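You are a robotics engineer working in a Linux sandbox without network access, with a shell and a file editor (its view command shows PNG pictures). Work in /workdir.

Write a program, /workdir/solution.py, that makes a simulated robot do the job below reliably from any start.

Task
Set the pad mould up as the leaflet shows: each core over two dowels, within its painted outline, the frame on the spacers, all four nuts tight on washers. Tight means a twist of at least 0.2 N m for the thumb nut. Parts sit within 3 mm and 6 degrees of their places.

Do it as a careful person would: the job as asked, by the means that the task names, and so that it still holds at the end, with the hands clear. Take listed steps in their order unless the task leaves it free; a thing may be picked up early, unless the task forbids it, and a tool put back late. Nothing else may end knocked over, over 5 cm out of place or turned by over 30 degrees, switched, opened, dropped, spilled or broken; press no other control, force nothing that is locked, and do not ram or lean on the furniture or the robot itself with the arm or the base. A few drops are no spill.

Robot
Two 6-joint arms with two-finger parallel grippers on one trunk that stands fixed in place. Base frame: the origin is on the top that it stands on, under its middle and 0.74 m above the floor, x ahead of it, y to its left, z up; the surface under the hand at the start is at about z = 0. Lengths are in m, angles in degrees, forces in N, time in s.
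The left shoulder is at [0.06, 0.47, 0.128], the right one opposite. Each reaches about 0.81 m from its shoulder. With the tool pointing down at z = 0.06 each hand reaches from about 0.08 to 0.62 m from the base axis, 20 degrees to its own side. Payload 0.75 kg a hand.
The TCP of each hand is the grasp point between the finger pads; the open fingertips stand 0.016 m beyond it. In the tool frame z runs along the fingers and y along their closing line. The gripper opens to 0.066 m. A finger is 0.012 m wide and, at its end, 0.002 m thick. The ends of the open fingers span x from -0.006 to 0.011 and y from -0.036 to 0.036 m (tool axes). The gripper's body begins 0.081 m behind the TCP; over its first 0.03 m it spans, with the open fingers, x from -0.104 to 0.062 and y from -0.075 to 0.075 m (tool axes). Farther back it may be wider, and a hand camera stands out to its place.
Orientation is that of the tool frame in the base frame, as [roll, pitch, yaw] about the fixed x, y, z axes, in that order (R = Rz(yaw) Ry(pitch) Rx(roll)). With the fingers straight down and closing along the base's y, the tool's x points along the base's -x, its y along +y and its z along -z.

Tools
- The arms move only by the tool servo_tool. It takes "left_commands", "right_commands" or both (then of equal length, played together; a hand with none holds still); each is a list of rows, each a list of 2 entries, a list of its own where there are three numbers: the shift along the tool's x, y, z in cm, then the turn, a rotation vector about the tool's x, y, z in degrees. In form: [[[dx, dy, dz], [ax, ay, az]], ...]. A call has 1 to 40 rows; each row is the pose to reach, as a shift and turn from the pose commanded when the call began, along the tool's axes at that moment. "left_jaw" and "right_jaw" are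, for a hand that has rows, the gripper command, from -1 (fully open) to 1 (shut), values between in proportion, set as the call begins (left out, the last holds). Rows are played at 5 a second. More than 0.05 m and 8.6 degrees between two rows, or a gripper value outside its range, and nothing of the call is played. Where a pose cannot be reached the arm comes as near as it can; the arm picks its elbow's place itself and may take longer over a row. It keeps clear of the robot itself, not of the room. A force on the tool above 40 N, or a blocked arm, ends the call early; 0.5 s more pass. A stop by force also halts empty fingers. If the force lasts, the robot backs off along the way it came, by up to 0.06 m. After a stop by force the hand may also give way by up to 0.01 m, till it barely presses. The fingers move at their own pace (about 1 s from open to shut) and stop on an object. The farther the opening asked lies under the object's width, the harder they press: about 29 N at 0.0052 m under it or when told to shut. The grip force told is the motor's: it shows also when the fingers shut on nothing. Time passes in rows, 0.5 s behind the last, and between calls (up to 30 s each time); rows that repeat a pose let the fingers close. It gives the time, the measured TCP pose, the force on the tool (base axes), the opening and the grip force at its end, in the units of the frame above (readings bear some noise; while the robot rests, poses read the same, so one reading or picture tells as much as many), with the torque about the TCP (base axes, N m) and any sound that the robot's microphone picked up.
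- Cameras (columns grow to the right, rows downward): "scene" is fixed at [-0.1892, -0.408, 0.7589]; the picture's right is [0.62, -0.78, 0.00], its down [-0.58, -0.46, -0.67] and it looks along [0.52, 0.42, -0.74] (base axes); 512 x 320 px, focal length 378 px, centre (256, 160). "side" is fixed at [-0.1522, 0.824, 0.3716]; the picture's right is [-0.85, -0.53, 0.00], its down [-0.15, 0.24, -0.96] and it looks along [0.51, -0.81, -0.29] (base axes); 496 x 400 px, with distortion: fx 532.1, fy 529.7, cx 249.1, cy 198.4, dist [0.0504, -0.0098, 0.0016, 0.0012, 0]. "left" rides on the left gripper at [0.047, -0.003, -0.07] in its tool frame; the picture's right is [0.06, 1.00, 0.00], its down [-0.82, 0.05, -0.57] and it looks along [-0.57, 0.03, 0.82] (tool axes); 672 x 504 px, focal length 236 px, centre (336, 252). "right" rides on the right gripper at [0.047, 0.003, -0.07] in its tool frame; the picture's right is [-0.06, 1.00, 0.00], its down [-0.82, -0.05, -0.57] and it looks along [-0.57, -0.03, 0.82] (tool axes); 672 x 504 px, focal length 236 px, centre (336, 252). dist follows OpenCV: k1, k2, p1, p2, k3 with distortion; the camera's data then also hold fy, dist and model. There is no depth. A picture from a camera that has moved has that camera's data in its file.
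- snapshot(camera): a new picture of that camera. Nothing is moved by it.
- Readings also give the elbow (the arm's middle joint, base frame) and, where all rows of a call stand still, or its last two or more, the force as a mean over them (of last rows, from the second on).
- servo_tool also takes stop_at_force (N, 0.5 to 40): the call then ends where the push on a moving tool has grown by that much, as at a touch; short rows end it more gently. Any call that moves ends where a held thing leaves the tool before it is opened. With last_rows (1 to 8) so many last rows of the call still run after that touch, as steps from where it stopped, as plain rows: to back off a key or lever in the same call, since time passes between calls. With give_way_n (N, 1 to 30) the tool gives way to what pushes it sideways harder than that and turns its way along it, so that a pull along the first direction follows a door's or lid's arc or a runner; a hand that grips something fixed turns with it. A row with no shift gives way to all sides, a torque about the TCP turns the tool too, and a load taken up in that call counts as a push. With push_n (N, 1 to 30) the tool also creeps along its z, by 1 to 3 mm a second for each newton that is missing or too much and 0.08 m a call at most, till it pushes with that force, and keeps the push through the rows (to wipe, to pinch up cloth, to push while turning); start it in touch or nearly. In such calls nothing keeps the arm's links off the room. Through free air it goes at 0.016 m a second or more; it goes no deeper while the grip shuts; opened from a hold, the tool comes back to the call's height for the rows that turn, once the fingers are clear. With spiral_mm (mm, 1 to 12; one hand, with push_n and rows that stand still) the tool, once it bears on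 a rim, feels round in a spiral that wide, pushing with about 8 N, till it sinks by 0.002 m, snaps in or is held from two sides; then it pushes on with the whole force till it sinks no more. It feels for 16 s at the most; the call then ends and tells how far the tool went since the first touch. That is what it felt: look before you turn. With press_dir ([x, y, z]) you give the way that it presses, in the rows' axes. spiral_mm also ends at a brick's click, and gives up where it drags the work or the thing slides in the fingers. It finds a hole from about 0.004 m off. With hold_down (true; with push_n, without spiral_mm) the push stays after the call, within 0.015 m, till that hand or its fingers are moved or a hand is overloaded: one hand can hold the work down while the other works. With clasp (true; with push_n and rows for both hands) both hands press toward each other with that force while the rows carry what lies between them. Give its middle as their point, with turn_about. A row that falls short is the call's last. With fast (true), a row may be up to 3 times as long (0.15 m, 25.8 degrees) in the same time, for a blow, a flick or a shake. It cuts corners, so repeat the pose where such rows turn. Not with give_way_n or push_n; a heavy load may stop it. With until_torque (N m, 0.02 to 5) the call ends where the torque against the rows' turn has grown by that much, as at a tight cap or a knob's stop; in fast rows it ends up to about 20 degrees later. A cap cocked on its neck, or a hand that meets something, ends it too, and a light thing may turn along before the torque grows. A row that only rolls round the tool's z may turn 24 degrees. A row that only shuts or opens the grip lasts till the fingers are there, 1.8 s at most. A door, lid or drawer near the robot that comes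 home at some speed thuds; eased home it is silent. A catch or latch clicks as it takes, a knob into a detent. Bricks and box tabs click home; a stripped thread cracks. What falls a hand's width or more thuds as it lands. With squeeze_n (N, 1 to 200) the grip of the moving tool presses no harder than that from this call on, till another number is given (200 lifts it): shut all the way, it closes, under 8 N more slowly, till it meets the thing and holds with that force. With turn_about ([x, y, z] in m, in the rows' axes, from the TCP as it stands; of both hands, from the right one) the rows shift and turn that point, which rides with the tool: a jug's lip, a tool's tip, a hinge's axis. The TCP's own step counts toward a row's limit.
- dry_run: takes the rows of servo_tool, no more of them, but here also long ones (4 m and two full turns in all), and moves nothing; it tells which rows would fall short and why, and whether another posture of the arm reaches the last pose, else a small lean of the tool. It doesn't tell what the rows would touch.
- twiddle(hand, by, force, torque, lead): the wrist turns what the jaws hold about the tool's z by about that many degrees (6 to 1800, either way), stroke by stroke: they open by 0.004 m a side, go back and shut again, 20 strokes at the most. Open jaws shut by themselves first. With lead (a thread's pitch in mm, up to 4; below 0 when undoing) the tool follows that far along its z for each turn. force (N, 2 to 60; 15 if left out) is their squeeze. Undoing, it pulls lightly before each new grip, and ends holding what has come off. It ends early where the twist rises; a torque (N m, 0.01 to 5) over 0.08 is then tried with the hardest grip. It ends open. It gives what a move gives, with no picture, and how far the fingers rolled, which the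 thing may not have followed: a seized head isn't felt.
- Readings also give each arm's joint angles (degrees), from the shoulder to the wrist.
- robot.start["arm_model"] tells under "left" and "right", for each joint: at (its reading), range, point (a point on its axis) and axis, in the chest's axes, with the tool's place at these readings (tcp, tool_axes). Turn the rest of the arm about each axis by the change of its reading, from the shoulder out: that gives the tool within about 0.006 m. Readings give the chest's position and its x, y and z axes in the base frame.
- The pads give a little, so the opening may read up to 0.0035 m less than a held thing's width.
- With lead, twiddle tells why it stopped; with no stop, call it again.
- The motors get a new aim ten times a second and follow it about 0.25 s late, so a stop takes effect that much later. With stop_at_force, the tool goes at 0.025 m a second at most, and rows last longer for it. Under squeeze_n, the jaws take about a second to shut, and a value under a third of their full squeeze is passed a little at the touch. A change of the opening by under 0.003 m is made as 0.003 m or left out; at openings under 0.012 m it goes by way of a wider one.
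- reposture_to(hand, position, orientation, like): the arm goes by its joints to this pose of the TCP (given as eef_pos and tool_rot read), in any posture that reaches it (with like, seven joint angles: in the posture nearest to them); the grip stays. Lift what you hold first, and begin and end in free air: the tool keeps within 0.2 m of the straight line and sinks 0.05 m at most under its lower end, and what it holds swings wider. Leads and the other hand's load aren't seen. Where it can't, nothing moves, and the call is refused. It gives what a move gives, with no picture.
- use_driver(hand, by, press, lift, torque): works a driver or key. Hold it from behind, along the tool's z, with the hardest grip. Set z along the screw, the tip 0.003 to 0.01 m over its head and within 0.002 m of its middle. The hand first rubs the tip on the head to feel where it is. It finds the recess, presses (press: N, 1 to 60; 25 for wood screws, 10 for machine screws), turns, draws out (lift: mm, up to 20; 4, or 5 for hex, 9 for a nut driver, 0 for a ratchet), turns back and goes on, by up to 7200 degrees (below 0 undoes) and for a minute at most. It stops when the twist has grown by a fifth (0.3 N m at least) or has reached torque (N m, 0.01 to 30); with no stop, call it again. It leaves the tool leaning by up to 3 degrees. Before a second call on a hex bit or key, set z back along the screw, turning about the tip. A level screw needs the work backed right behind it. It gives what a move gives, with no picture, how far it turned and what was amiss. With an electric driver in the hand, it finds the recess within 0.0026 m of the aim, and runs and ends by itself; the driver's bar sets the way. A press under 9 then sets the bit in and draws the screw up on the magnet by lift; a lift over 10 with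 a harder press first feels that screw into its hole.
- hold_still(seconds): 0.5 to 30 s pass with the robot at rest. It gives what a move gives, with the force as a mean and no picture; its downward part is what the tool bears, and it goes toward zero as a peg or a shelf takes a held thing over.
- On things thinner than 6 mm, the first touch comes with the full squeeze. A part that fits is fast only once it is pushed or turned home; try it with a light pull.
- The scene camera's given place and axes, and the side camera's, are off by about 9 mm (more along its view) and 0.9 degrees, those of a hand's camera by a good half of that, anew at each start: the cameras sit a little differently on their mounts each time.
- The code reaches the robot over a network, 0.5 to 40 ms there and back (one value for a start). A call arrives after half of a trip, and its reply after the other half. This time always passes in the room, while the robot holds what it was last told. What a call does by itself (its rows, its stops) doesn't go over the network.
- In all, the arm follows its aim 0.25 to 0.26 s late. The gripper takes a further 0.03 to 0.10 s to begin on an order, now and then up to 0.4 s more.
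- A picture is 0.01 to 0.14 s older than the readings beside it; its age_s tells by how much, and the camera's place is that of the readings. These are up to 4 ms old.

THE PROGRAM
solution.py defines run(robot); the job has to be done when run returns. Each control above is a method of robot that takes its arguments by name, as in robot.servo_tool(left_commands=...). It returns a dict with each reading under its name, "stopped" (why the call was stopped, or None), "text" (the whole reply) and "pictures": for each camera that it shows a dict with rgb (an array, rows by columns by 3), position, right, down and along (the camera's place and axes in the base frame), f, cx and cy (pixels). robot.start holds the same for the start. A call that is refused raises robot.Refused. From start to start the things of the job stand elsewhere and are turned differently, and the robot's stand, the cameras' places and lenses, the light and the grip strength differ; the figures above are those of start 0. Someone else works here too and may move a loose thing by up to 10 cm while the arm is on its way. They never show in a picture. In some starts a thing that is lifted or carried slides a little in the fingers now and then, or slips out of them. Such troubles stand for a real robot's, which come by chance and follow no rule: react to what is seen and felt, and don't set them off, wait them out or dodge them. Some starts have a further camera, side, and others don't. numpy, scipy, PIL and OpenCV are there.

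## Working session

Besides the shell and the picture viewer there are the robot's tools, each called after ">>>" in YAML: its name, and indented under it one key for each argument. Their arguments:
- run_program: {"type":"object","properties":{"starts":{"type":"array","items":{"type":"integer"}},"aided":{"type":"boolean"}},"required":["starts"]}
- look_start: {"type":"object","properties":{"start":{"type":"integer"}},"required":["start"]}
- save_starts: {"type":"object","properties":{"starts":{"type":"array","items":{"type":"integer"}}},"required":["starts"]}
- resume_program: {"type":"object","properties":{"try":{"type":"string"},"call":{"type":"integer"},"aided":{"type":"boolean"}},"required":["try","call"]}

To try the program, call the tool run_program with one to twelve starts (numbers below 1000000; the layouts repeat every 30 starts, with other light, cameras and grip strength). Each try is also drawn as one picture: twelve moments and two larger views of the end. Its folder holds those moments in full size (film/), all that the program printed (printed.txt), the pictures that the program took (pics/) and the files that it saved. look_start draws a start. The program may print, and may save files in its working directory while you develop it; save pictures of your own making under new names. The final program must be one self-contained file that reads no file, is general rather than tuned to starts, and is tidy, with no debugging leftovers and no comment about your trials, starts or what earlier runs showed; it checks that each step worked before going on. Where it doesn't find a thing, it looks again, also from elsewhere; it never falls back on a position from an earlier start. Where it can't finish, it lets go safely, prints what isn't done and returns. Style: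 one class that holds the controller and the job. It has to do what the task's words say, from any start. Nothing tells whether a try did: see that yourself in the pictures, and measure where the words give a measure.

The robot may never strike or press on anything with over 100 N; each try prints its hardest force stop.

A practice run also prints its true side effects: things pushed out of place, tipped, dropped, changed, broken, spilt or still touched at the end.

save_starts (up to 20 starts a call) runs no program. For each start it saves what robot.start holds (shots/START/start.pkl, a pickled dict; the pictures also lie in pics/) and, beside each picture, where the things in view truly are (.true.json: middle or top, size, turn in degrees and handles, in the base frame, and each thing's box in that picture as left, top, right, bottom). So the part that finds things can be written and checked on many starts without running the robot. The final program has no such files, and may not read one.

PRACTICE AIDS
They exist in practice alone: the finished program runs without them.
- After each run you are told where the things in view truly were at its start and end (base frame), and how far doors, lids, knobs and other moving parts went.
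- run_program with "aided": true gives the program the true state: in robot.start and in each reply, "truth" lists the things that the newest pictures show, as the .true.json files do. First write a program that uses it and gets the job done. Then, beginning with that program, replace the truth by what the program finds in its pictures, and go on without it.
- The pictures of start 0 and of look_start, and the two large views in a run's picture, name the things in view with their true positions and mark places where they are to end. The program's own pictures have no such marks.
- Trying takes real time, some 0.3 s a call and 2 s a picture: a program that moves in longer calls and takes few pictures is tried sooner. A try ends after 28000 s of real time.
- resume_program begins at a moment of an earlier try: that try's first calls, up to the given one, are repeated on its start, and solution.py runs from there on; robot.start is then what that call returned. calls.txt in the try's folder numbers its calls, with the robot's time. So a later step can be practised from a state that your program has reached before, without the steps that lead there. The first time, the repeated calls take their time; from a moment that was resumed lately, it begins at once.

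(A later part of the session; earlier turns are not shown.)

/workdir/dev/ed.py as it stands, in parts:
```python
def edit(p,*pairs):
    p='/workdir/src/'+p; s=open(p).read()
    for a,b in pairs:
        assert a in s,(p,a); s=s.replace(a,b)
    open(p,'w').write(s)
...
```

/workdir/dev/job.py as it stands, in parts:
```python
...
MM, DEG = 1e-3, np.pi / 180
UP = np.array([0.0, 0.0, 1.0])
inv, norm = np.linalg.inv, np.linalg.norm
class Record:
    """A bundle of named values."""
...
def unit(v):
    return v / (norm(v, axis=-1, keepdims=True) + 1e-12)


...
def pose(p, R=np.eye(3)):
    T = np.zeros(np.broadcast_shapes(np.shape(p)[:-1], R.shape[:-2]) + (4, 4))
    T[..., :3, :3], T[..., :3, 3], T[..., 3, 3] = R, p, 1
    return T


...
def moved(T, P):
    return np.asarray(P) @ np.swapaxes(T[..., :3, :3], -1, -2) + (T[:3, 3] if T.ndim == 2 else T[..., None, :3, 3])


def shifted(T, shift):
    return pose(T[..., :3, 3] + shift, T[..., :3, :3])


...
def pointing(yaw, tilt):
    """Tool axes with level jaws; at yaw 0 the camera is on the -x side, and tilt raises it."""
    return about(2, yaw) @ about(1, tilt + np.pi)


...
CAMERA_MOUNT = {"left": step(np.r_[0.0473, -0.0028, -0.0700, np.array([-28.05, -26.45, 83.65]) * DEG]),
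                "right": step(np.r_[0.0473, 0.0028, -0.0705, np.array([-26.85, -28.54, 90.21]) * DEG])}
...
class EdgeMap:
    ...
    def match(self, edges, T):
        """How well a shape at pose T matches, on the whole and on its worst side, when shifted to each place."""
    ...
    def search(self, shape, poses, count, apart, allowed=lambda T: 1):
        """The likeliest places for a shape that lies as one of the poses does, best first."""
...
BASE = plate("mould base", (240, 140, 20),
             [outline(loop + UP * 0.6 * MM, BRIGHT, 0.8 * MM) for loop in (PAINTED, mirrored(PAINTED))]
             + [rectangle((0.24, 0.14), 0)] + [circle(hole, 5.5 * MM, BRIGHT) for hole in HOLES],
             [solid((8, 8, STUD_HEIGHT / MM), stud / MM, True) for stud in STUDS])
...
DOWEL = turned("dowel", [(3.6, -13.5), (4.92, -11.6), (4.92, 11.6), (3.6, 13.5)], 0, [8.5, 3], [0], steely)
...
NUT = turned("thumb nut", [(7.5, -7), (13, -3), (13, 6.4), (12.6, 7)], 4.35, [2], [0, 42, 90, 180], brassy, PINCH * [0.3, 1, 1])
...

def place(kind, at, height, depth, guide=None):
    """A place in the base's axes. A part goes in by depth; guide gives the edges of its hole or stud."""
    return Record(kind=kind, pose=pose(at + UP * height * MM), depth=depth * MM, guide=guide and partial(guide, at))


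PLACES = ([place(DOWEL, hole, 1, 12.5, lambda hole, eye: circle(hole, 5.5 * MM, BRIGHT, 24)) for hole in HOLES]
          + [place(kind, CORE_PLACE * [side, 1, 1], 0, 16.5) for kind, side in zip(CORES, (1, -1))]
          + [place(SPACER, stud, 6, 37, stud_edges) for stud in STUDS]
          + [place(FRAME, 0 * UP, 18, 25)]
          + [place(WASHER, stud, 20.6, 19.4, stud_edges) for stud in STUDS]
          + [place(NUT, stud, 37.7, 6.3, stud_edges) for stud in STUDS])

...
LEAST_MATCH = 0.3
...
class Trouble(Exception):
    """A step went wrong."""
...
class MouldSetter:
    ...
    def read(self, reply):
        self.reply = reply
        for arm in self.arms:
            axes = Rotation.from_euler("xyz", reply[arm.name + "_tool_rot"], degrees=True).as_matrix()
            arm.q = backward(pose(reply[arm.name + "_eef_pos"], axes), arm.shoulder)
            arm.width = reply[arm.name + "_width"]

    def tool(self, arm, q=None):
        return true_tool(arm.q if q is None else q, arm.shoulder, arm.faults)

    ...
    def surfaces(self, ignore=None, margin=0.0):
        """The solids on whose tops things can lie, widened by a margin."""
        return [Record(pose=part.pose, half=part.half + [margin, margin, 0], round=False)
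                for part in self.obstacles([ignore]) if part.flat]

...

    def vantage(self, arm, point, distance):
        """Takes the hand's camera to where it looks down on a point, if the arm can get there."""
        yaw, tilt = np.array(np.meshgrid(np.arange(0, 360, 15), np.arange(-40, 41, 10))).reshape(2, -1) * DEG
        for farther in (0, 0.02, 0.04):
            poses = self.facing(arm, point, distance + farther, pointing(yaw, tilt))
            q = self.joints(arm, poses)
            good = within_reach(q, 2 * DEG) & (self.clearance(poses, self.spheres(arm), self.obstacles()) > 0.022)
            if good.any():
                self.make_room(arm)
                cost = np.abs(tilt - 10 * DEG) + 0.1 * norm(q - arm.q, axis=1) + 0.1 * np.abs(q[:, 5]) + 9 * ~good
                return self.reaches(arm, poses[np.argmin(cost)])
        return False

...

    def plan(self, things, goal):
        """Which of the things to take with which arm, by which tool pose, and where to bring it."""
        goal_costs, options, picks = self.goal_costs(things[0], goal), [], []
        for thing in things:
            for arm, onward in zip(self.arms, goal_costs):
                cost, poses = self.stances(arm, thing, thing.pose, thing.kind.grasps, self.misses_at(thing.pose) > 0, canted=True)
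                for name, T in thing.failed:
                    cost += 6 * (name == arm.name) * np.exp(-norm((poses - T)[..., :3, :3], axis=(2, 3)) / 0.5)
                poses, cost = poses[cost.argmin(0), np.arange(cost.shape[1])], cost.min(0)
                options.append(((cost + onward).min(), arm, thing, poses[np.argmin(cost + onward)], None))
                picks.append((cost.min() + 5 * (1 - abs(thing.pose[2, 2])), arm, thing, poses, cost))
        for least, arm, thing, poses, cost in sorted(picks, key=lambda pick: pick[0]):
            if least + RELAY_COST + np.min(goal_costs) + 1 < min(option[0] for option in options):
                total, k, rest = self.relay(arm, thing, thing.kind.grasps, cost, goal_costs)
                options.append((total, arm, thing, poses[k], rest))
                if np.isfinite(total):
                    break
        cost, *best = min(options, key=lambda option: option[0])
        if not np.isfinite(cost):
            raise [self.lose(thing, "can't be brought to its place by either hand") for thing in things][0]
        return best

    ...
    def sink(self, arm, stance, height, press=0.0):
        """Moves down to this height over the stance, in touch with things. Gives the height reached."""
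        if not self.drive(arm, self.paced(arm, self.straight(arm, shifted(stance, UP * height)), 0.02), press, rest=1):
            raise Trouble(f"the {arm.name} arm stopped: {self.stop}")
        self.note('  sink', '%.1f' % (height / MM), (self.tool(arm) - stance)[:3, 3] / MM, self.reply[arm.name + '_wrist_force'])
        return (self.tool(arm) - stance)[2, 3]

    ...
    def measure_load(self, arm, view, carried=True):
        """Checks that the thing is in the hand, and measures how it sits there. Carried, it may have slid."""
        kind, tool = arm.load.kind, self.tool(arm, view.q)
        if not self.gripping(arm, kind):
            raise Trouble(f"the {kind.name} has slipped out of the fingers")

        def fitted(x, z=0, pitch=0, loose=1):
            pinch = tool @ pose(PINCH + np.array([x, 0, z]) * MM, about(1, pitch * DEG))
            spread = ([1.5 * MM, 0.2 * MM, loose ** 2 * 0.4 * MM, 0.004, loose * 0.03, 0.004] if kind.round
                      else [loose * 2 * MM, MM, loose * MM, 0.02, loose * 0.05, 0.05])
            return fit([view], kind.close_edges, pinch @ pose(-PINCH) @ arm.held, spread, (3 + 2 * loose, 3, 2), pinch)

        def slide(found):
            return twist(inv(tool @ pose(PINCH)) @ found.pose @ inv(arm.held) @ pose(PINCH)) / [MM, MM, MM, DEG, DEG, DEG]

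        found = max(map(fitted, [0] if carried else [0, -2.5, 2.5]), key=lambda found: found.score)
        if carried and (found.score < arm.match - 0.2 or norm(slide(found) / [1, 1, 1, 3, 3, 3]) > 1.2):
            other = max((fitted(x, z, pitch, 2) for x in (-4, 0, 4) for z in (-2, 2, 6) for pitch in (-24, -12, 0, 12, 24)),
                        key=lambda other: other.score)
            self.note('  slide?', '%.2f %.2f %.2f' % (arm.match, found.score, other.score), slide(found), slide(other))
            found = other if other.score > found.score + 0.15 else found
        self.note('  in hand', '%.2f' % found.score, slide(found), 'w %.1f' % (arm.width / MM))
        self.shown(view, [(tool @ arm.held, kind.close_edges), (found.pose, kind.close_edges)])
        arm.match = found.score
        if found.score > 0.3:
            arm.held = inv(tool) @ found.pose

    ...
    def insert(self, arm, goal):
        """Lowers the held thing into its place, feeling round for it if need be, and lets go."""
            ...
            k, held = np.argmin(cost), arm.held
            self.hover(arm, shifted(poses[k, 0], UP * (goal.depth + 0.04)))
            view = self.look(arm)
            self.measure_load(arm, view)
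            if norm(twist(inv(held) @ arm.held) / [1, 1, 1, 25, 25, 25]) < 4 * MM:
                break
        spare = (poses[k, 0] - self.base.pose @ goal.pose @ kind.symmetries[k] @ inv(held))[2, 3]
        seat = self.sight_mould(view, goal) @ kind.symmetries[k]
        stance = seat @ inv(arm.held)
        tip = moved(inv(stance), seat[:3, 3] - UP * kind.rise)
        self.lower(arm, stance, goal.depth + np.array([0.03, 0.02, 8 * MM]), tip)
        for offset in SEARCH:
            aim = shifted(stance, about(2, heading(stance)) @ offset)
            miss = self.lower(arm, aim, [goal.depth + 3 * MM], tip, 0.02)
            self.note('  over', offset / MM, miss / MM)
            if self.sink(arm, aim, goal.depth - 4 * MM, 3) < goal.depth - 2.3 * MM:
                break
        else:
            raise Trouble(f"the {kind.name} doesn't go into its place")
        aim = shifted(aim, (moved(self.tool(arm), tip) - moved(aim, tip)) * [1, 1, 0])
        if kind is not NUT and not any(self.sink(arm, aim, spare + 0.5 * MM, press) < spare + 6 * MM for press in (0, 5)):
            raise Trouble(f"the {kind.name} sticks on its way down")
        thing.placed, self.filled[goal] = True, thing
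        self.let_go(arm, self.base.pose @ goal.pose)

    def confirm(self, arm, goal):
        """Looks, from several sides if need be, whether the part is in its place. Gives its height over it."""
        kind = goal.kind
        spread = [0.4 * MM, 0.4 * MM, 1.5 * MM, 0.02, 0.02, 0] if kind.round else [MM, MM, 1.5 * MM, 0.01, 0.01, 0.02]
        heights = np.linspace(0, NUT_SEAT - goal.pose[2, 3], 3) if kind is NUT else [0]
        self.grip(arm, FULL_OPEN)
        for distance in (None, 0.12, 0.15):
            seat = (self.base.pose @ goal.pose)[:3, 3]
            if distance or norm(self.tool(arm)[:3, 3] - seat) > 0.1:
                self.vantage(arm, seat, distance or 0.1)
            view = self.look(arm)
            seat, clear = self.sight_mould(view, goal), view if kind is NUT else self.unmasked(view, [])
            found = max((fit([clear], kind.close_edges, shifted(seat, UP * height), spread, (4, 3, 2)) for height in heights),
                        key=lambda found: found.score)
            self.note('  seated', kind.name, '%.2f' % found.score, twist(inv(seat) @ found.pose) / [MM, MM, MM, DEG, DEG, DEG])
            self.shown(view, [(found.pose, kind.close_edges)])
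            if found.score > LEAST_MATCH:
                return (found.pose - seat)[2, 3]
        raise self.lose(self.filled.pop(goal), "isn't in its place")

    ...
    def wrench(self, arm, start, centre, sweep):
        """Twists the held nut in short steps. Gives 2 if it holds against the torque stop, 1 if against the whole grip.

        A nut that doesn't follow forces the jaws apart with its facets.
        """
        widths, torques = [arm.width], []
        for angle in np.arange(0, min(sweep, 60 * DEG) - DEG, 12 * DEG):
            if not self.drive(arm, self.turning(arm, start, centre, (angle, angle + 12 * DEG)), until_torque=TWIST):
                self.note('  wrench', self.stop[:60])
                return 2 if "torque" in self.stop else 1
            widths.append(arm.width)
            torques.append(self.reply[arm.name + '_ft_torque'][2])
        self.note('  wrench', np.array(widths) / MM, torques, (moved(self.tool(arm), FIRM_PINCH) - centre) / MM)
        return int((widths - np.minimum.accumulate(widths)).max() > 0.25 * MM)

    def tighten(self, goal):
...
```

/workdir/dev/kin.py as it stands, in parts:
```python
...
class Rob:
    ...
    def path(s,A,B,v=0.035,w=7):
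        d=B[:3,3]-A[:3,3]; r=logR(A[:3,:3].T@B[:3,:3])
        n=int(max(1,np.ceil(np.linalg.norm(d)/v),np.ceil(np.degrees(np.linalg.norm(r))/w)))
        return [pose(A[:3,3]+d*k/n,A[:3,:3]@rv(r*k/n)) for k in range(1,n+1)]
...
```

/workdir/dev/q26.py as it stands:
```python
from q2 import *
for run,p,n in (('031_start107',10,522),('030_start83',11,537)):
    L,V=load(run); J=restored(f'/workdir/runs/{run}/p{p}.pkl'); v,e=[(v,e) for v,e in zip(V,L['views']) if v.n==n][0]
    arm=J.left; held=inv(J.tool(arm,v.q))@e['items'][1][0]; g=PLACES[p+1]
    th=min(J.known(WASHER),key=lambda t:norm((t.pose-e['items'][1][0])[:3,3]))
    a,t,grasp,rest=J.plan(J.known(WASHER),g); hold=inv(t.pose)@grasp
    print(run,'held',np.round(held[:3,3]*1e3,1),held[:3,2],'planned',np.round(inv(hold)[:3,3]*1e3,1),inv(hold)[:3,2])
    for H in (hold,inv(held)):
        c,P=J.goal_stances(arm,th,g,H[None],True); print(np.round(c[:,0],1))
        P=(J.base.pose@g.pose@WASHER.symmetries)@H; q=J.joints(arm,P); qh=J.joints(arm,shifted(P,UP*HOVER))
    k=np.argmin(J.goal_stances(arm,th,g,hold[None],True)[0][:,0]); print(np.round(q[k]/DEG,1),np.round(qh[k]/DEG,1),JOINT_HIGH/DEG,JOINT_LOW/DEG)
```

```bash
cd /workdir/dev && cat > e1.py <<'E'
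from ed import *
edit('e_find.py',("Record(pose=part.pose, half=part.half + [margin, margin, 0], round=False)","Record(pose=shifted(part.pose, -UP * 0.02), half=part.half + [margin, margin, 0.02], round=False)"),
 ('''    def vantage(self, arm, point, distance):
        """Takes the hand's camera to where it looks down on a point, if the arm can get there."""''',
  '''    def vantage(self, arm, point, distance, slant=10 * DEG):
        """Takes the hand's camera to where it looks down on a point, if the arm can get there."""'''),
 ("np.abs(tilt - 10 * DEG) +","np.abs(tilt - slant) +"))
edit('c_things.py',('''def place(kind, at, height, depth, guide=None):
    """A place in the base's axes. A part goes in by depth; guide gives the edges of its hole or stud."""
    return Record(kind=kind, pose=pose(at + UP * height * MM), depth=depth * MM, guide=guide and partial(guide, at))''',
'''def place(kind, at, height, depth, bite=2.3, guide=None):
    """A place in the base's axes, with heights in mm.

    A part goes in by depth, and is past all chamfers after bite. guide gives the edges of its hole or stud.
    """
    return Record(kind=kind, pose=pose(at + UP * height * MM), depth=depth * MM, bite=bite * MM, guide=guide and partial(guide, at))'''),
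 ("place(DOWEL, hole, 1, 12.5, lambda","place(DOWEL, hole, 1, 12.5, 3.5, lambda"),
 ("[side, 1, 1], 0, 16.5)","[side, 1, 1], 0, 16.5, 6.5)"),
 ("6, 37, stud_edges","6, 37, guide=stud_edges"),("19.4, stud_edges","19.4, guide=stud_edges"),("6.3, stud_edges","6.3, guide=stud_edges"))
edit('g_handle.py',("            found = other if other.score > found.score + 0.15 else found\n","            found = other if other.score > found.score + 0.1 + 0.03 * norm(slide(other)[:3]) else found\n"),
 ('''            if self.sink(arm, aim, goal.depth - 4 * MM, 3) < goal.depth - 2.3 * MM:
                break
        else:
            raise Trouble(f"the {kind.name} doesn't go into its place")
        aim = shifted(aim, (moved(self.tool(arm), tip) - moved(aim, tip)) * [1, 1, 0])
        if kind is not NUT and not any(self.sink(arm, aim, spare + 0.5 * MM, press) < spare + 6 * MM for press in (0, 5)):
''','''            if self.sink(arm, aim, entered - 1.7 * MM, 3) < entered:
                break
        else:
            raise Trouble(f"the {kind.name} doesn't go into its place")
        astray = (moved(self.tool(arm), tip) - moved(aim, tip)) * [1, 1, 0]
        if norm(astray) > 4.5 * MM:
            raise Trouble(f"the {kind.name} has slid off its place")
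        if kind is not NUT and not any(self.sink(arm, shifted(aim, astray), spare + 0.5 * MM, press) < spare + short * MM
                                       for press, short in ((0, 4), (5, 5))):
'''),
 ("        stance = seat @ inv(arm.held)\n","        stance, entered = seat @ inv(arm.held), goal.depth - goal.bite\n"),
 ("self.vantage(arm, seat, distance or 0.1)","self.vantage(arm, seat, distance or 0.1, slant * DEG)"),
 ("        for distance in (None, 0.12, 0.15):\n","        for distance, slant in (None, 30), (0.12, 30), (0.14, -20), (0.12, 10):\n"),
 ("            if found.score > LEAST_MATCH:\n                return (found.pose - seat)[2, 3]",
  "            # From straight above, an empty hole looks a little like a dowel in it.\n            if found.score > LEAST_MATCH + 0.12 * (kind is DOWEL):\n                return (found.pose - seat)[2, 3]"),
 ('''        A nut that doesn't follow forces the jaws apart with its facets.
''','''        A nut that doesn't follow forces the jaws apart with its facets, or makes them walk off it.
'''),
 ("            torques.append(self.reply[arm.name + '_ft_torque'][2])\n","            torques.append(self.reply[arm.name + '_ft_torque'][2])\n            if arm.width < widths[0] - 1.3 * MM:\n                return 1\n"),
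)
edit('f_plan.py',('''        goal_costs, options, picks = self.goal_costs(things[0], goal), [], []
''','''        things = [thing for thing in things if self.on_mould(thing)] or things
        goal_costs, options, picks = self.goal_costs(things[0], goal), [], []
'''),('''    def plan(self, things, goal):
        """Which of the things to take with which arm, by which tool pose, and where to bring it."""
''','''    def on_mould(self, thing):
        return (np.abs(moved(inv(self.base.pose), thing.pose[:3, 3])[:2]) < BASE.size[:2] / 2).all()

    def plan(self, things, goal):
        """Which of the things to take with which arm, by which tool pose, and where to bring it.

        What lies on the mould is in the way, and is taken first.
        """
'''))
E
python3 e1.py; sh mk.sh; python3 q26.py | cut -c1-120 | grep -v "^ inf"; python3 - <<'E'
import sys; sys.path.insert(0,'/workdir/dev')
from job import *
ray=CAMERA_MOUNT['left'][:3,:3]@unit(np.array([0,-.58,1]))
for t in (-20,0,10,30): print(t, np.arccos(-(pointing(0,t*DEG)@ray)[2])/DEG)
E
cd ../runs; python3 - <<'E'
import glob,re,collections,numpy as np
S=collections.defaultdict(list); D=collections.defaultdict(list)
for f in glob.glob('/workdir/runs/03[01]*/notes.txt'):
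    L=open(f).read().split('\n'); kind=None; n=0
    for i,l in enumerate(L):
        m=re.match(r'\d+ PICK (\D+?) (left|right) \[',l)
        if m: kind=m.group(1); n=0
        if ' over [' in l:
            n+=1
            if 'over' not in L[i+2] and 'TROUBLE' not in L[i+2]:
                a=np.array(re.search(r'\[(.*?)\]',L[i+1]).group(1).split(),float); D[kind].append(round(np.hypot(*a[:2]),1))
        if ' seated ' in l and n: S[kind].append(n); n=0
for k,v in S.items(): print(k,np.bincount(v).tolist(),np.sort(D[k])[-5:])
E
```

```text
031_start107 held [1.9 0.  9.9] [-0.25 -0.   -0.97] planned [ 3.3 -0.  12. ] [-0.26 -0.   -0.97]
[2.6 2.4 2.3 2.1 2.  1.9 1.9 1.9 1.9 2.  2.1 2.2 2.4 2.7 3.6 inf inf 3.2 3.2 3.1 3.1 3.  2.9 2.7 inf inf inf inf inf inf
[3.  2.8 2.7 2.5 2.4 2.3 2.3 2.3 2.3 2.4 2.5 2.7 2.8 3.1 3.9 inf inf 3.6 3.6 3.5 3.5 3.4 3.3 3.2 inf inf inf inf inf inf
[-56.7  17.9 102.1  15.8  54.4 -71.8] [-56.7  14.5  98.7  14.7  60.9 -69.7] [ 75.8  68.  150.  125.  120.  168. ] [ -75.
030_start83 held [ 1.9  0.  10. ] [-0.43 -0.   -0.9 ] planned [ 3.4  0.  11.9] [-0.42 -0.   -0.91]
[4.  4.  4.  4.  4.  4.  4.1 4.1 3.9 3.6 3.5 4.  4.1 3.6 3.4 3.4 3.5 3.6 inf inf inf 4.3 4.  4.  inf inf inf inf inf inf
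[4.5 4.6 4.5 4.5 4.5 4.6 4.7 4.9 4.4 4.2 4.1 4.6 4.7 4.3 3.9 3.9 4.  4.2 inf inf inf 4.8 4.5 4.5 inf inf inf inf inf inf
[ -67.8   11.7  114.8   21.9   67.2 -131.8] [ -67.8    7.5  111.6   21.    74.  -128.9] [ 75.8  68.  150.  125.  120.  1
-20 24.95970516351747
0 4.966187327404979
10 5.049617469915539
30 25.04326218994366
dowel [0, 71, 7, 2, 1] [1.6 1.7 1.8 2.3 9.3]
left pad core [0, 14, 4] [1.8 1.8 1.9 2.1 2.1]
right pad core [0, 16, 2] [2.  2.  2.4 2.7 3.1]
spacer [0, 67, 2, 1, 2] [1.9 2.1 2.1 2.2 2.9]
clamp frame [0, 18] [1.2 1.2 1.3 1.4 1.6]
washer [0, 62, 6, 3, 0, 0, 0, 0, 1] [1.8 1.9 2.1 2.1 2.1]
thumb nut [0, 56, 10, 1, 1, 1, 1, 0, 0, 0, 1, 0, 0, 0, 0, 0, 0, 1] [1.5 1.5 1.6 1.6 1.7]
```

>>> run_program:
  starts: [117,118,119,121,122,124,126,131,132,142]

```text
start 117: the program ran to its end; ended at 2545 s after 1416 calls; force stops 0; side effects: none; picture: runs/032_start117/film.png
truly, at the start (base frame, m): mould base middle [0.368, 0.115, 0.029], turned -1.0 degrees; left pad core middle [0.265, 0.304, 0.026], turned -7.0 degrees; right pad core middle [0.252, 0.459, 0.026], turned 147.0 degrees; clamp frame middle [0.412, 0.408, 0.032], turned -89.0 degrees; dowel pin middle [0.504, -0.144, 0.005], turned -91.0 degrees; spacer sleeve middle [0.389, -0.045, 0.006], turned 89.0 degrees; thick washer middle [0.323, -0.099, 0.018], turned 90.0 degrees; dowel pin middle [0.226, -0.11, 0.022], turned -87.0 degrees; spacer sleeve middle [0.502, -0.296, 0.008], turned -127.0 degrees; thick washer middle [0.323, -0.153, 0.018], turned 90.0 degrees; dowel pin middle [0.307, -0.062, 0.014], turned -3.0 degrees; spacer sleeve middle [0.422, -0.171, 0.014], turned 70.0 degrees; thick washer middle [0.323, -0.207, 0.018], turned 90.0 degrees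; dowel pin middle [0.474, -0.1, 0.022], turned -17.0 degrees; spacer sleeve middle [0.402, -0.227, 0.014], turned -113.0 degrees; thick washer middle [0.323, -0.261, 0.018], turned 90.0 degrees
truly, at the end (base frame, m): mould base middle [0.368, 0.115, 0.029], turned -1.0 degrees; left pad core middle [0.319, 0.117, 0.038], turned 0.0 degrees; right pad core middle [0.417, 0.114, 0.038], turned -1.0 degrees; clamp frame middle [0.369, 0.114, 0.055], turned -1.0 degrees; dowel pin middle [0.413, 0.096, 0.021], turned -111.0 degrees; spacer sleeve middle [0.472, 0.164, 0.026], turned 173.0 degrees; thick washer middle [0.266, 0.066, 0.04], turned 136.0 degrees; dowel pin middle [0.323, 0.098, 0.021], turned -99.0 degrees; spacer sleeve middle [0.268, 0.166, 0.026], turned -83.0 degrees; thick washer middle [0.471, 0.163, 0.04], turned 156.0 degrees; dowel pin middle [0.321, 0.14, 0.021], turned -89.0 degrees; spacer sleeve middle [0.266, 0.066, 0.026], turned 141.0 degrees; thick washer middle [0.469, 0.064, 0.04], turned 125.0 degrees; dowel pin middle [0.416, 0.139, 0.021], turned 110.0 degrees; spacer sleeve middle [0.469, 0.064, 0.026], turned -66.0 degrees; thick washer middle [0.267, 0.167, 0.04], turned 22.0 degrees
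Trying again: the spacer isn't where it was.
1081 servo_tool STOPPED stopped in row 7 (right hand): the held thing left the tool; the commanded 
Trying again: the right arm stopped: stopped in row 7 (right hand): the held thing left the tool; the commanded pose is now the measured one.
The mould is set up.
calls 1416 sim 2545.3 real 1991 in calls 1594

start 118: the program ran to its end; ended at 2267 s after 1233 calls; force stops 0; side effects: none; picture: runs/032_start118/film.png
truly, at the start (base frame, m): mould base middle [0.344, 0.081, 0.029], turned -105.0 degrees; left pad core middle [0.235, 0.308, 0.026], turned -37.0 degrees; right pad core middle [0.249, 0.479, 0.026], turned 96.0 degrees; clamp frame middle [0.415, 0.372, 0.032], turned -91.0 degrees; dowel pin middle [0.5, -0.146, 0.014], turned 13.0 degrees; spacer sleeve middle [0.42, -0.099, 0.014], turned -125.0 degrees; thick washer middle [0.323, -0.099, 0.018], turned 90.0 degrees; dowel pin middle [0.409, -0.215, 0.022], turned 42.0 degrees; spacer sleeve middle [0.481, -0.239, 0.014], turned 60.0 degrees; thick washer middle [0.323, -0.153, 0.018], turned 90.0 degrees; dowel pin middle [0.387, -0.18, 0.022], turned -117.0 degrees; spacer sleeve middle [0.455, -0.284, 0.014], turned 65.0 degrees; thick washer middle [0.323, -0.207, 0.018], turned 90.0 degrees; dowel pin middle [0.42, -0.287, 0.022], turned 93.0 degrees; spacer sleeve middle [0.389, -0.148, 0.014], turned -55.0 degrees; thick washer middle [0.323, -0.261, 0.018], turned 90.0 degrees
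truly, at the end (base frame, m): mould base middle [0.344, 0.082, 0.029], turned -105.0 degrees; left pad core middle [0.357, 0.127, 0.038], turned -105.0 degrees; right pad core middle [0.331, 0.036, 0.038], turned -105.0 degrees; clamp frame middle [0.345, 0.082, 0.055], turned -105.0 degrees; dowel pin middle [0.315, 0.043, 0.021], turned 63.0 degrees; spacer sleeve middle [0.269, -0.004, 0.026], turned 54.0 degrees; thick washer middle [0.322, 0.193, 0.04], turned -143.0 degrees; dowel pin middle [0.338, 0.13, 0.021], turned 51.0 degrees; spacer sleeve middle [0.366, -0.03, 0.026], turned 5.0 degrees; thick washer middle [0.269, -0.004, 0.04], turned -133.0 degrees; dowel pin middle [0.355, 0.03, 0.021], turned 72.0 degrees; spacer sleeve middle [0.419, 0.167, 0.026], turned 172.0 degrees; thick washer middle [0.366, -0.03, 0.04], turned -4.0 degrees; dowel pin middle [0.38, 0.121, 0.021], turned -164.0 degrees; spacer sleeve middle [0.322, 0.193, 0.026], turned 140.0 degrees; thick washer middle [0.419, 0.167, 0.04], turned -161.0 degrees
The mould is set up.
calls 1233 sim 2267.1 real 1915 in calls 1519

start 119: the program ran to its end; ended at 2386 s after 1374 calls; force stops 0; side effects: none; picture: runs/032_start119/film.png
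truly, at the start (base frame, m): mould base middle [0.3, 0.098, 0.029], turned -82.0 degrees; left pad core middle [0.256, 0.298, 0.026], turned 54.0 degrees; right pad core middle [0.269, 0.463, 0.026], turned 0.0 degrees; clamp frame middle [0.407, 0.395, 0.032], turned -90.0 degrees; dowel pin middle [0.416, -0.184, 0.022], turned 64.0 degrees; spacer sleeve middle [0.418, -0.022, 0.006], turned 117.0 degrees; thick washer middle [0.323, -0.099, 0.018], turned 90.0 degrees; dowel pin middle [0.426, -0.252, 0.022], turned 141.0 degrees; spacer sleeve middle [0.365, -0.241, 0.014], turned -61.0 degrees; thick washer middle [0.323, -0.153, 0.018], turned 90.0 degrees; dowel pin middle [0.357, -0.307, 0.005], turned 180.0 degrees; spacer sleeve middle [0.46, -0.083, 0.014], turned 4.0 degrees; thick washer middle [0.323, -0.207, 0.018], turned 90.0 degrees; dowel pin middle [0.504, -0.088, 0.005], turned -90.0 degrees; spacer sleeve middle [0.447, -0.299, 0.008], turned 179.0 degrees; thick washer middle [0.323, -0.261, 0.018], turned 90.0 degrees
truly, at the end (base frame, m): mould base middle [0.299, 0.097, 0.029], turned -82.0 degrees; left pad core middle [0.292, 0.146, 0.038], turned -81.0 degrees; right pad core middle [0.306, 0.05, 0.038], turned -82.0 degrees; clamp frame middle [0.3, 0.097, 0.055], turned -82.0 degrees; dowel pin middle [0.317, 0.148, 0.021], turned 105.0 degrees; spacer sleeve middle [0.236, 0.192, 0.026], turned -133.0 degrees; thick washer middle [0.236, 0.192, 0.04], turned -137.0 degrees; dowel pin middle [0.275, 0.14, 0.021], turned -139.0 degrees; spacer sleeve middle [0.362, 0.003, 0.026], turned -126.0 degrees; thick washer middle [0.263, -0.01, 0.04], turned -31.0 degrees; spacer sleeve middle [0.263, -0.011, 0.026], turned -104.0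 degrees; thick washer middle [0.363, 0.003, 0.04], turned 11.0 degrees; dowel pin middle [0.288, 0.051, 0.021], turned -143.0 degrees; thick washer middle [0.335, 0.205, 0.04], turned 95.0 degrees; thumb nut middle [0.236, 0.192, 0.05], turned -45.0 degrees; thumb nut middle [0.264, -0.01, 0.05], turned -62.0 degrees
Trying again: the dowel isn't what the fingers hold.
Trying again: the dowel isn't what the fingers hold.
930 servo_tool STOPPED stopped in row 7 (right hand): the held thing left the tool; the commanded 
Trying again: the right arm stopped: stopped in row 7 (right hand): the held thing left the tool; the commanded pose is now the measured one.
The mould is set up.
calls 1374 sim 2386.2 real 1968 in calls 1575

start 121: the program ran to its end; ended at 2427 s after 1334 calls; force stops 0; side effects: none; picture: runs/032_start121/film.png
truly, at the start (base frame, m): mould base middle [0.343, 0.107, 0.029], turned -97.0 degrees; left pad core middle [0.269, 0.327, 0.026], turned -180.0 degrees; right pad core middle [0.229, 0.494, 0.026], turned -100.0 degrees; clamp frame middle [0.484, 0.443, 0.032], turned -15.0 degrees; dowel pin middle [0.206, -0.11, 0.005], turned -69.0 degrees; spacer sleeve middle [0.361, -0.053, 0.008], turned -179.0 degrees; thick washer middle [0.323, -0.099, 0.018], turned 90.0 degrees; dowel pin middle [0.258, -0.107, 0.022], turned 61.0 degrees; spacer sleeve middle [0.483, -0.2, 0.014], turned -65.0 degrees; thick washer middle [0.323, -0.153, 0.018], turned 90.0 degrees; dowel pin middle [0.445, -0.182, 0.022], turned -166.0 degrees; spacer sleeve middle [0.481, -0.138, 0.014], turned -100.0 degrees; thick washer middle [0.323, -0.207, 0.018], turned 90.0 degrees; dowel pin middle [0.425, -0.248, 0.022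], turned 162.0 degrees; spacer sleeve middle [0.44, -0.221, 0.014], turned -7.0 degrees; thick washer middle [0.323, -0.261, 0.018], turned 90.0 degrees
truly, at the end (base frame, m): mould base middle [0.342, 0.107, 0.029], turned -97.0 degrees; left pad core middle [0.347, 0.154, 0.038], turned -97.0 degrees; right pad core middle [0.336, 0.06, 0.038], turned -97.0 degrees; clamp frame middle [0.342, 0.107, 0.055], turned -97.0 degrees; spacer sleeve middle [0.403, 0.202, 0.026], turned 166.0 degrees; thick washer middle [0.305, 0.214, 0.04], turned -136.0 degrees; dowel pin middle [0.372, 0.151, 0.021], turned 173.0 degrees; spacer sleeve middle [0.38, -0.001, 0.026], turned -128.0 degrees; thick washer middle [0.404, 0.202, 0.04], turned -135.0 degrees; dowel pin middle [0.36, 0.058, 0.021], turned -5.0 degrees; spacer sleeve middle [0.304, 0.214, 0.026], turned 110.0 degrees; thick washer middle [0.28, 0.011, 0.04], turned -122.0 degrees; dowel pin middle [0.33, 0.153, 0.021], turned -80.0 degrees; spacer sleeve middle [0.28, 0.011, 0.026], turned 134.0 degrees; thick washer middle [0.379, -0.001, 0.04], turned 1.0 degrees; thumb nut middle [0.28, 0.011, 0.05], turned -168.0 degrees
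Trying again: the washer isn't between the fingers.
Trying again: the washer isn't between the fingers.
The mould is set up.
calls 1334 sim 2426.6 real 1940 in calls 1534

start 122: the program ran to its end; ended at 2082 s after 1153 calls; force stops 0; side effects: none; picture: runs/032_start122/film.png
truly, at the start (base frame, m): mould base middle [0.251, 0.097, 0.029], turned -87.0 degrees; left pad core middle [0.286, 0.319, 0.026], turned 175.0 degrees; right pad core middle [0.277, 0.476, 0.026], turned 13.0 degrees; clamp frame middle [0.407, 0.395, 0.032], turned -90.0 degrees; dowel pin middle [0.393, -0.232, 0.022], turned 86.0 degrees; spacer sleeve middle [0.373, -0.099, 0.014], turned 10.0 degrees; thick washer middle [0.331, -0.118, 0.018], turned 91.0 degrees; dowel pin middle [0.415, -0.163, 0.022], turned -154.0 degrees; spacer sleeve middle [0.44, -0.24, 0.014], turned 54.0 degrees; thick washer middle [0.333, -0.172, 0.018], turned 91.0 degrees; dowel pin middle [0.365, -0.229, 0.022], turned -171.0 degrees; spacer sleeve middle [0.469, -0.204, 0.014], turned 96.0 degrees; thick washer middle [0.334, -0.226, 0.018], turned 91.0 degrees; dowel pin middle [0.494, -0.087, 0.022], turned -156.0 degrees; spacer sleeve middle [0.482, -0.135, 0.014], turned -28.0 degrees; thick washer middle [0.335, -0.28, 0.018], turned 91.0 degrees
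truly, at the end (base frame, m): mould base middle [0.251, 0.097, 0.029], turned -87.0 degrees; left pad core middle [0.248, 0.145, 0.038], turned -87.0 degrees; right pad core middle [0.253, 0.05, 0.038], turned -87.0 degrees; clamp frame middle [0.25, 0.098, 0.055], turned -87.0 degrees; dowel pin middle [0.277, 0.052, 0.021], turned 69.0 degrees; spacer sleeve middle [0.196, 0.197, 0.026], turned -81.0 degrees; thick washer middle [0.195, 0.196, 0.04], turned -111.0 degrees; dowel pin middle [0.23, 0.141, 0.021], turned -95.0 degrees; spacer sleeve middle [0.306, -0.002, 0.026], turned -6.0 degrees; thick washer middle [0.205, -0.007, 0.04], turned -1.0 degrees; dowel pin middle [0.235, 0.052, 0.021], turned 140.0 degrees; spacer sleeve middle [0.205, -0.007, 0.026], turned -19.0 degrees; thick washer middle [0.305, -0.002, 0.04], turned 12.0 degrees; dowel pin middle [0.272, 0.145, 0.021], turned -106.0 degrees; spacer sleeve middle [0.295, 0.202, 0.026], turned -81.0 degrees; thick washer middle [0.295, 0.201, 0.04], turned 119.0 degrees
The mould is set up.
calls 1153 sim 2082.0 real 1868 in calls 1503

start 124: the program ran to its end; ended at 2332 s after 1296 calls; force stops 0; side effects: none; picture: runs/032_start124/film.png
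truly, at the start (base frame, m): mould base middle [0.297, 0.099, 0.029], turned -74.0 degrees; left pad core middle [0.219, 0.327, 0.026], turned -180.0 degrees; right pad core middle [0.24, 0.468, 0.026], turned 179.0 degrees; clamp frame middle [0.357, 0.395, 0.032], turned -90.0 degrees; dowel pin middle [0.394, -0.273, 0.022], turned 93.0 degrees; spacer sleeve middle [0.391, -0.061, 0.008], turned 1.0 degrees; thick washer middle [0.273, -0.099, 0.018], turned 90.0 degrees; dowel pin middle [0.229, -0.074, 0.022], turned 46.0 degrees; spacer sleeve middle [0.337, -0.153, 0.014], turned 90.0 degrees; thick washer middle [0.273, -0.153, 0.018], turned 90.0 degrees; dowel pin middle [0.371, -0.246, 0.022], turned -49.0 degrees; spacer sleeve middle [0.314, -0.236, 0.014], turned -30.0 degrees; thick washer middle [0.273, -0.207, 0.018], turned 90.0 degrees; dowel pin middle [0.352, -0.297, 0.014], turned 58.0 degrees; spacer sleeve middle [0.424, -0.285, 0.014], turned -143.0 degrees; thick washer middle [0.273, -0.261, 0.018], turned 90.0 degrees
truly, at the end (base frame, m): mould base middle [0.297, 0.1, 0.029], turned -75.0 degrees; left pad core middle [0.285, 0.147, 0.038], turned -75.0 degrees; right pad core middle [0.31, 0.053, 0.038], turned -75.0 degrees; clamp frame middle [0.297, 0.099, 0.055], turned -75.0 degrees; dowel pin middle [0.291, 0.051, 0.021], turned -14.0 degrees; spacer sleeve middle [0.318, 0.211, 0.026], turned 173.0 degrees; thick washer middle [0.221, 0.185, 0.04], turned -26.0 degrees; dowel pin middle [0.308, 0.151, 0.021], turned -150.0 degrees; spacer sleeve middle [0.372, 0.014, 0.026], turned -48.0 degrees; thick washer middle [0.372, 0.014, 0.04], turned 65.0 degrees; dowel pin middle [0.333, 0.061, 0.021], turned -10.0 degrees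; spacer sleeve middle [0.222, 0.185, 0.026], turned 145.0 degrees; thick washer middle [0.318, 0.211, 0.04], turned 83.0 degrees; dowel pin middle [0.268, 0.138, 0.021], turned 89.0 degrees; spacer sleeve middle [0.276, -0.012, 0.026], turned -159.0 degrees; thick washer middle [0.275, -0.013, 0.04], turned -1.0 degrees
474 servo_tool STOPPED stopped in row 5 (left hand): the held thing left the tool; the commanded p
Trying again: the left arm stopped: stopped in row 5 (left hand): the held thing left the tool; the commanded pose is now the measured one.
991 servo_tool STOPPED stopped in row 5 (right hand): the held thing left the tool; the commanded 
Trying again: the right arm stopped: stopped in row 5 (right hand): the held thing left the tool; the commanded pose is now the measured one.
The mould is set up.
calls 1296 sim 2332.4 real 1991 in calls 1628

start 126: the program ran to its end; ended at 2439 s after 1304 calls; force stops 0; side effects: none; picture: runs/032_start126/film.png
truly, at the start (base frame, m): mould base middle [0.369, 0.09, 0.029], turned 96.0 degrees; left pad core middle [0.241, 0.32, 0.026], turned 176.0 degrees; right pad core middle [0.238, 0.459, 0.026], turned 10.0 degrees; clamp frame middle [0.443, 0.422, 0.032], turned 168.0 degrees; dowel pin middle [0.418, -0.17, 0.022], turned -142.0 degrees; spacer sleeve middle [0.405, -0.085, 0.014], turned 2.0 degrees; thick washer middle [0.323, -0.099, 0.018], turned 90.0 degrees; dowel pin middle [0.477, -0.175, 0.022], turned -94.0 degrees; spacer sleeve middle [0.445, -0.289, 0.014], turned 171.0 degrees; thick washer middle [0.323, -0.153, 0.018], turned 90.0 degrees; dowel pin middle [0.478, -0.056, 0.005], turned 20.0 degrees; spacer sleeve middle [0.468, -0.105, 0.014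], turned 172.0 degrees; thick washer middle [0.323, -0.207, 0.018], turned 90.0 degrees; dowel pin middle [0.355, -0.154, 0.022], turned -52.0 degrees; spacer sleeve middle [0.269, -0.083, 0.014], turned -34.0 degrees; thick washer middle [0.323, -0.261, 0.018], turned 90.0 degrees
truly, at the end (base frame, m): mould base middle [0.368, 0.09, 0.029], turned 96.0 degrees; left pad core middle [0.372, 0.042, 0.038], turned 97.0 degrees; right pad core middle [0.362, 0.138, 0.038], turned 97.0 degrees; clamp frame middle [0.367, 0.091, 0.055], turned 96.0 degrees; dowel pin middle [0.349, 0.04, 0.021], turned 84.0 degrees; spacer sleeve middle [0.307, 0.186, 0.026], turned -30.0 degrees; thick washer middle [0.429, -0.005, 0.04], turned 56.0 degrees; dowel pin middle [0.391, 0.047, 0.021], turned -70.0 degrees; spacer sleeve middle [0.406, 0.197, 0.026], turned -81.0 degrees; thick washer middle [0.406, 0.197, 0.04], turned 177.0 degrees; dowel pin middle [0.381, 0.137, 0.021], turned -46.0 degrees; spacer sleeve middle [0.329, -0.017, 0.026], turned 137.0 degrees; thick washer middle [0.306, 0.186, 0.04], turned -103.0 degrees; dowel pin middle [0.338, 0.134, 0.021], turned 18.0 degrees; spacer sleeve middle [0.429, -0.005, 0.026], turned -14.0 degrees; thick washer middle [0.329, -0.017, 0.04], turned -6.0 degrees
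348 servo_tool STOPPED stopped in row 6 (left hand): the held thing left the tool; the commanded p
Trying again: the left arm stopped: stopped in row 6 (left hand): the held thing left the tool; the commanded pose is now the measured one.
Trying again: the spacer isn't where it was.
The mould is set up.
calls 1304 sim 2438.9 real 1937 in calls 1538

start 131: the program ran to its end; ended at 2212 s after 1188 calls; force stops 0; side effects: none; picture: runs/032_start131/film.png
truly, at the start (base frame, m): mould base middle [0.29, 0.106, 0.029], turned -93.0 degrees; left pad core middle [0.262, 0.292, 0.026], turned -94.0 degrees; right pad core middle [0.262, 0.49, 0.026], turned 135.0 degrees; clamp frame middle [0.415, 0.407, 0.032], turned -89.0 degrees; dowel pin middle [0.473, -0.288, 0.022], turned 140.0 degrees; spacer sleeve middle [0.311, -0.049, 0.006], turned -175.0 degrees; thick washer middle [0.323, -0.099, 0.018], turned 90.0 degrees; dowel pin middle [0.355, -0.251, 0.022], turned -165.0 degrees; spacer sleeve middle [0.394, -0.298, 0.01], turned 132.0 degrees; thick washer middle [0.323, -0.153, 0.018], turned 90.0 degrees; dowel pin middle [0.418, -0.147, 0.022], turned 134.0 degrees; spacer sleeve middle [0.421, -0.181, 0.014], turned -32.0 degrees; thick washer middle [0.323, -0.207, 0.018], turned 90.0 degrees; dowel pin middle [0.463, -0.172, 0.022], turned -115.0 degrees; spacer sleeve middle [0.46, -0.13, 0.014], turned -51.0 degrees; thick washer middle [0.323, -0.261, 0.018], turned 90.0 degrees
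truly, at the end (base frame, m): mould base middle [0.29, 0.107, 0.029], turned -93.0 degrees; left pad core middle [0.293, 0.154, 0.038], turned -93.0 degrees; right pad core middle [0.288, 0.058, 0.038], turned -92.0 degrees; clamp frame middle [0.291, 0.106, 0.055], turned -93.0 degrees; dowel pin middle [0.275, 0.152, 0.021], turned -163.0 degrees; spacer sleeve middle [0.246, 0.212, 0.026], turned -8.0 degrees; thick washer middle [0.246, 0.212, 0.04], turned -147.0 degrees; dowel pin middle [0.317, 0.152, 0.021], turned -46.0 degrees; spacer sleeve middle [0.346, 0.206, 0.026], turned -10.0 degrees; thick washer middle [0.346, 0.206, 0.04], turned -163.0 degrees; dowel pin middle [0.27, 0.063, 0.021], turned -51.0 degrees; spacer sleeve middle [0.334, 0.001, 0.026], turned -56.0 degrees; thick washer middle [0.234, 0.007, 0.04], turned -120.0 degrees; dowel pin middle [0.312, 0.058, 0.021], turned 51.0 degrees; spacer sleeve middle [0.235, 0.007, 0.026], turned 65.0 degrees; thick washer middle [0.334, 0.002, 0.04], turned 23.0 degrees
The mould is set up.
calls 1188 sim 2212.1 real 1854 in calls 1460

start 132: the program ran to its end; ended at 2399 s after 1365 calls; force stops 0; side effects: none; picture: runs/032_start132/film.png
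truly, at the start (base frame, m): mould base middle [0.244, 0.103, 0.029], turned -162.0 degrees; left pad core middle [0.274, 0.313, 0.026], turned -180.0 degrees; right pad core middle [0.236, 0.437, 0.026], turned -173.0 degrees; clamp frame middle [0.412, 0.381, 0.032], turned -90.0 degrees; dowel pin middle [0.453, -0.238, 0.022], turned 69.0 degrees; spacer sleeve middle [0.389, -0.126, 0.014], turned -98.0 degrees; thick washer middle [0.323, -0.099, 0.018], turned 90.0 degrees; dowel pin middle [0.425, -0.264, 0.022], turned -47.0 degrees; spacer sleeve middle [0.458, -0.052, 0.008], turned 179.0 degrees; thick washer middle [0.323, -0.153, 0.018], turned 90.0 degrees; dowel pin middle [0.451, -0.1, 0.022], turned 7.0 degrees; spacer sleeve middle [0.386, -0.232, 0.014], turned 1.0 degrees; thick washer middle [0.323, -0.207, 0.018], turned 90.0 degrees; dowel pin middle [0.398, -0.156, 0.022], turned 64.0 degrees; spacer sleeve middle [0.422, -0.195, 0.014], turned -152.0 degrees; thick washer middle [0.323, -0.261, 0.018], turned 90.0 degrees
truly, at the end (base frame, m): mould base middle [0.243, 0.103, 0.029], turned -163.0 degrees; left pad core middle [0.289, 0.118, 0.038], turned -163.0 degrees; right pad core middle [0.197, 0.088, 0.038], turned -163.0 degrees; clamp frame middle [0.243, 0.102, 0.055], turned -163.0 degrees; dowel pin middle [0.205, 0.066, 0.021], turned 146.0 degrees; spacer sleeve middle [0.161, 0.025, 0.026], turned 57.0 degrees; thick washer middle [0.326, 0.181, 0.04], turned 159.0 degrees; dowel pin middle [0.296, 0.094, 0.021], turned -8.0 degrees; spacer sleeve middle [0.355, 0.086, 0.026], turned -140.0 degrees; thick washer middle [0.161, 0.025, 0.04], turned -159.0 degrees; dowel pin middle [0.195, 0.107, 0.021], turned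 86.0 degrees; spacer sleeve middle [0.327, 0.181, 0.026], turned 98.0 degrees; thick washer middle [0.131, 0.121, 0.04], turned 172.0 degrees; dowel pin middle [0.281, 0.134, 0.021], turned 37.0 degrees; spacer sleeve middle [0.131, 0.121, 0.026], turned -5.0 degrees; thick washer middle [0.356, 0.085, 0.04], turned 158.0 degrees
Trying again: the washer sticks on its way down.
Trying again: the thumb nut doesn't go into its place.
The mould is set up.
calls 1365 sim 2398.5 real 2124 in calls 1768

start 142: the program ran to its end; ended at 2294 s after 1262 calls; force stops 0; side effects: none; picture: runs/032_start142/film.png
truly, at the start (base frame, m): mould base middle [0.196, 0.097, 0.029], turned 165.0 degrees; left pad core middle [0.177, 0.311, 0.026], turned -64.0 degrees; right pad core middle [0.216, 0.457, 0.026], turned 1.0 degrees; clamp frame middle [0.408, 0.454, 0.032], turned -6.0 degrees; dowel pin middle [0.209, -0.112, 0.022], turned 4.0 degrees; spacer sleeve middle [0.275, -0.035, 0.006], turned 171.0 degrees; thick washer middle [0.273, -0.099, 0.018], turned 90.0 degrees; dowel pin middle [0.349, -0.257, 0.022], turned -124.0 degrees; spacer sleeve middle [0.433, -0.186, 0.014], turned 46.0 degrees; thick washer middle [0.273, -0.153, 0.018], turned 90.0 degrees; dowel pin middle [0.447, -0.265, 0.014], turned -148.0 degrees; spacer sleeve middle [0.173, -0.119, 0.014], turned -104.0 degrees; thick washer middle [0.273, -0.207, 0.018], turned 90.0 degrees; dowel pin middle [0.38, -0.237, 0.022], turned 113.0 degrees; spacer sleeve middle [0.18, -0.052, 0.008], turned -177.0 degrees; thick washer middle [0.273, -0.261, 0.018], turned 90.0 degrees
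truly, at the end (base frame, m): mould base middle [0.195, 0.099, 0.029], turned 163.0 degrees; left pad core middle [0.242, 0.084, 0.038], turned 162.0 degrees; right pad core middle [0.15, 0.112, 0.038], turned 163.0 degrees; clamp frame middle [0.195, 0.099, 0.055], turned 163.0 degrees; dowel pin middle [0.143, 0.089, 0.021], turned -30.0 degrees; spacer sleeve middle [0.308, 0.117, 0.026], turned -113.0 degrees; thick washer middle [0.307, 0.117, 0.04], turned 139.0 degrees; dowel pin middle [0.234, 0.062, 0.021], turned -169.0 degrees; spacer sleeve middle [0.112, 0.177, 0.026], turned -40.0 degrees; thick washer middle [0.083, 0.081, 0.04], turned 36.0 degrees; dowel pin middle [0.244, 0.103, 0.021], turned -89.0 degrees; spacer sleeve middle [0.084, 0.08, 0.026], turned -147.0 degrees; thick washer middle [0.278, 0.021, 0.04], turned 19.0 degrees; dowel pin middle [0.157, 0.129, 0.021], turned -133.0 degrees; spacer sleeve middle [0.278, 0.022, 0.026], turned 36.0 degrees; thick washer middle [0.113, 0.176, 0.04], turned -10.0 degrees
The mould is set up.
calls 1262 sim 2294.4 real 2037 in calls 1653
```

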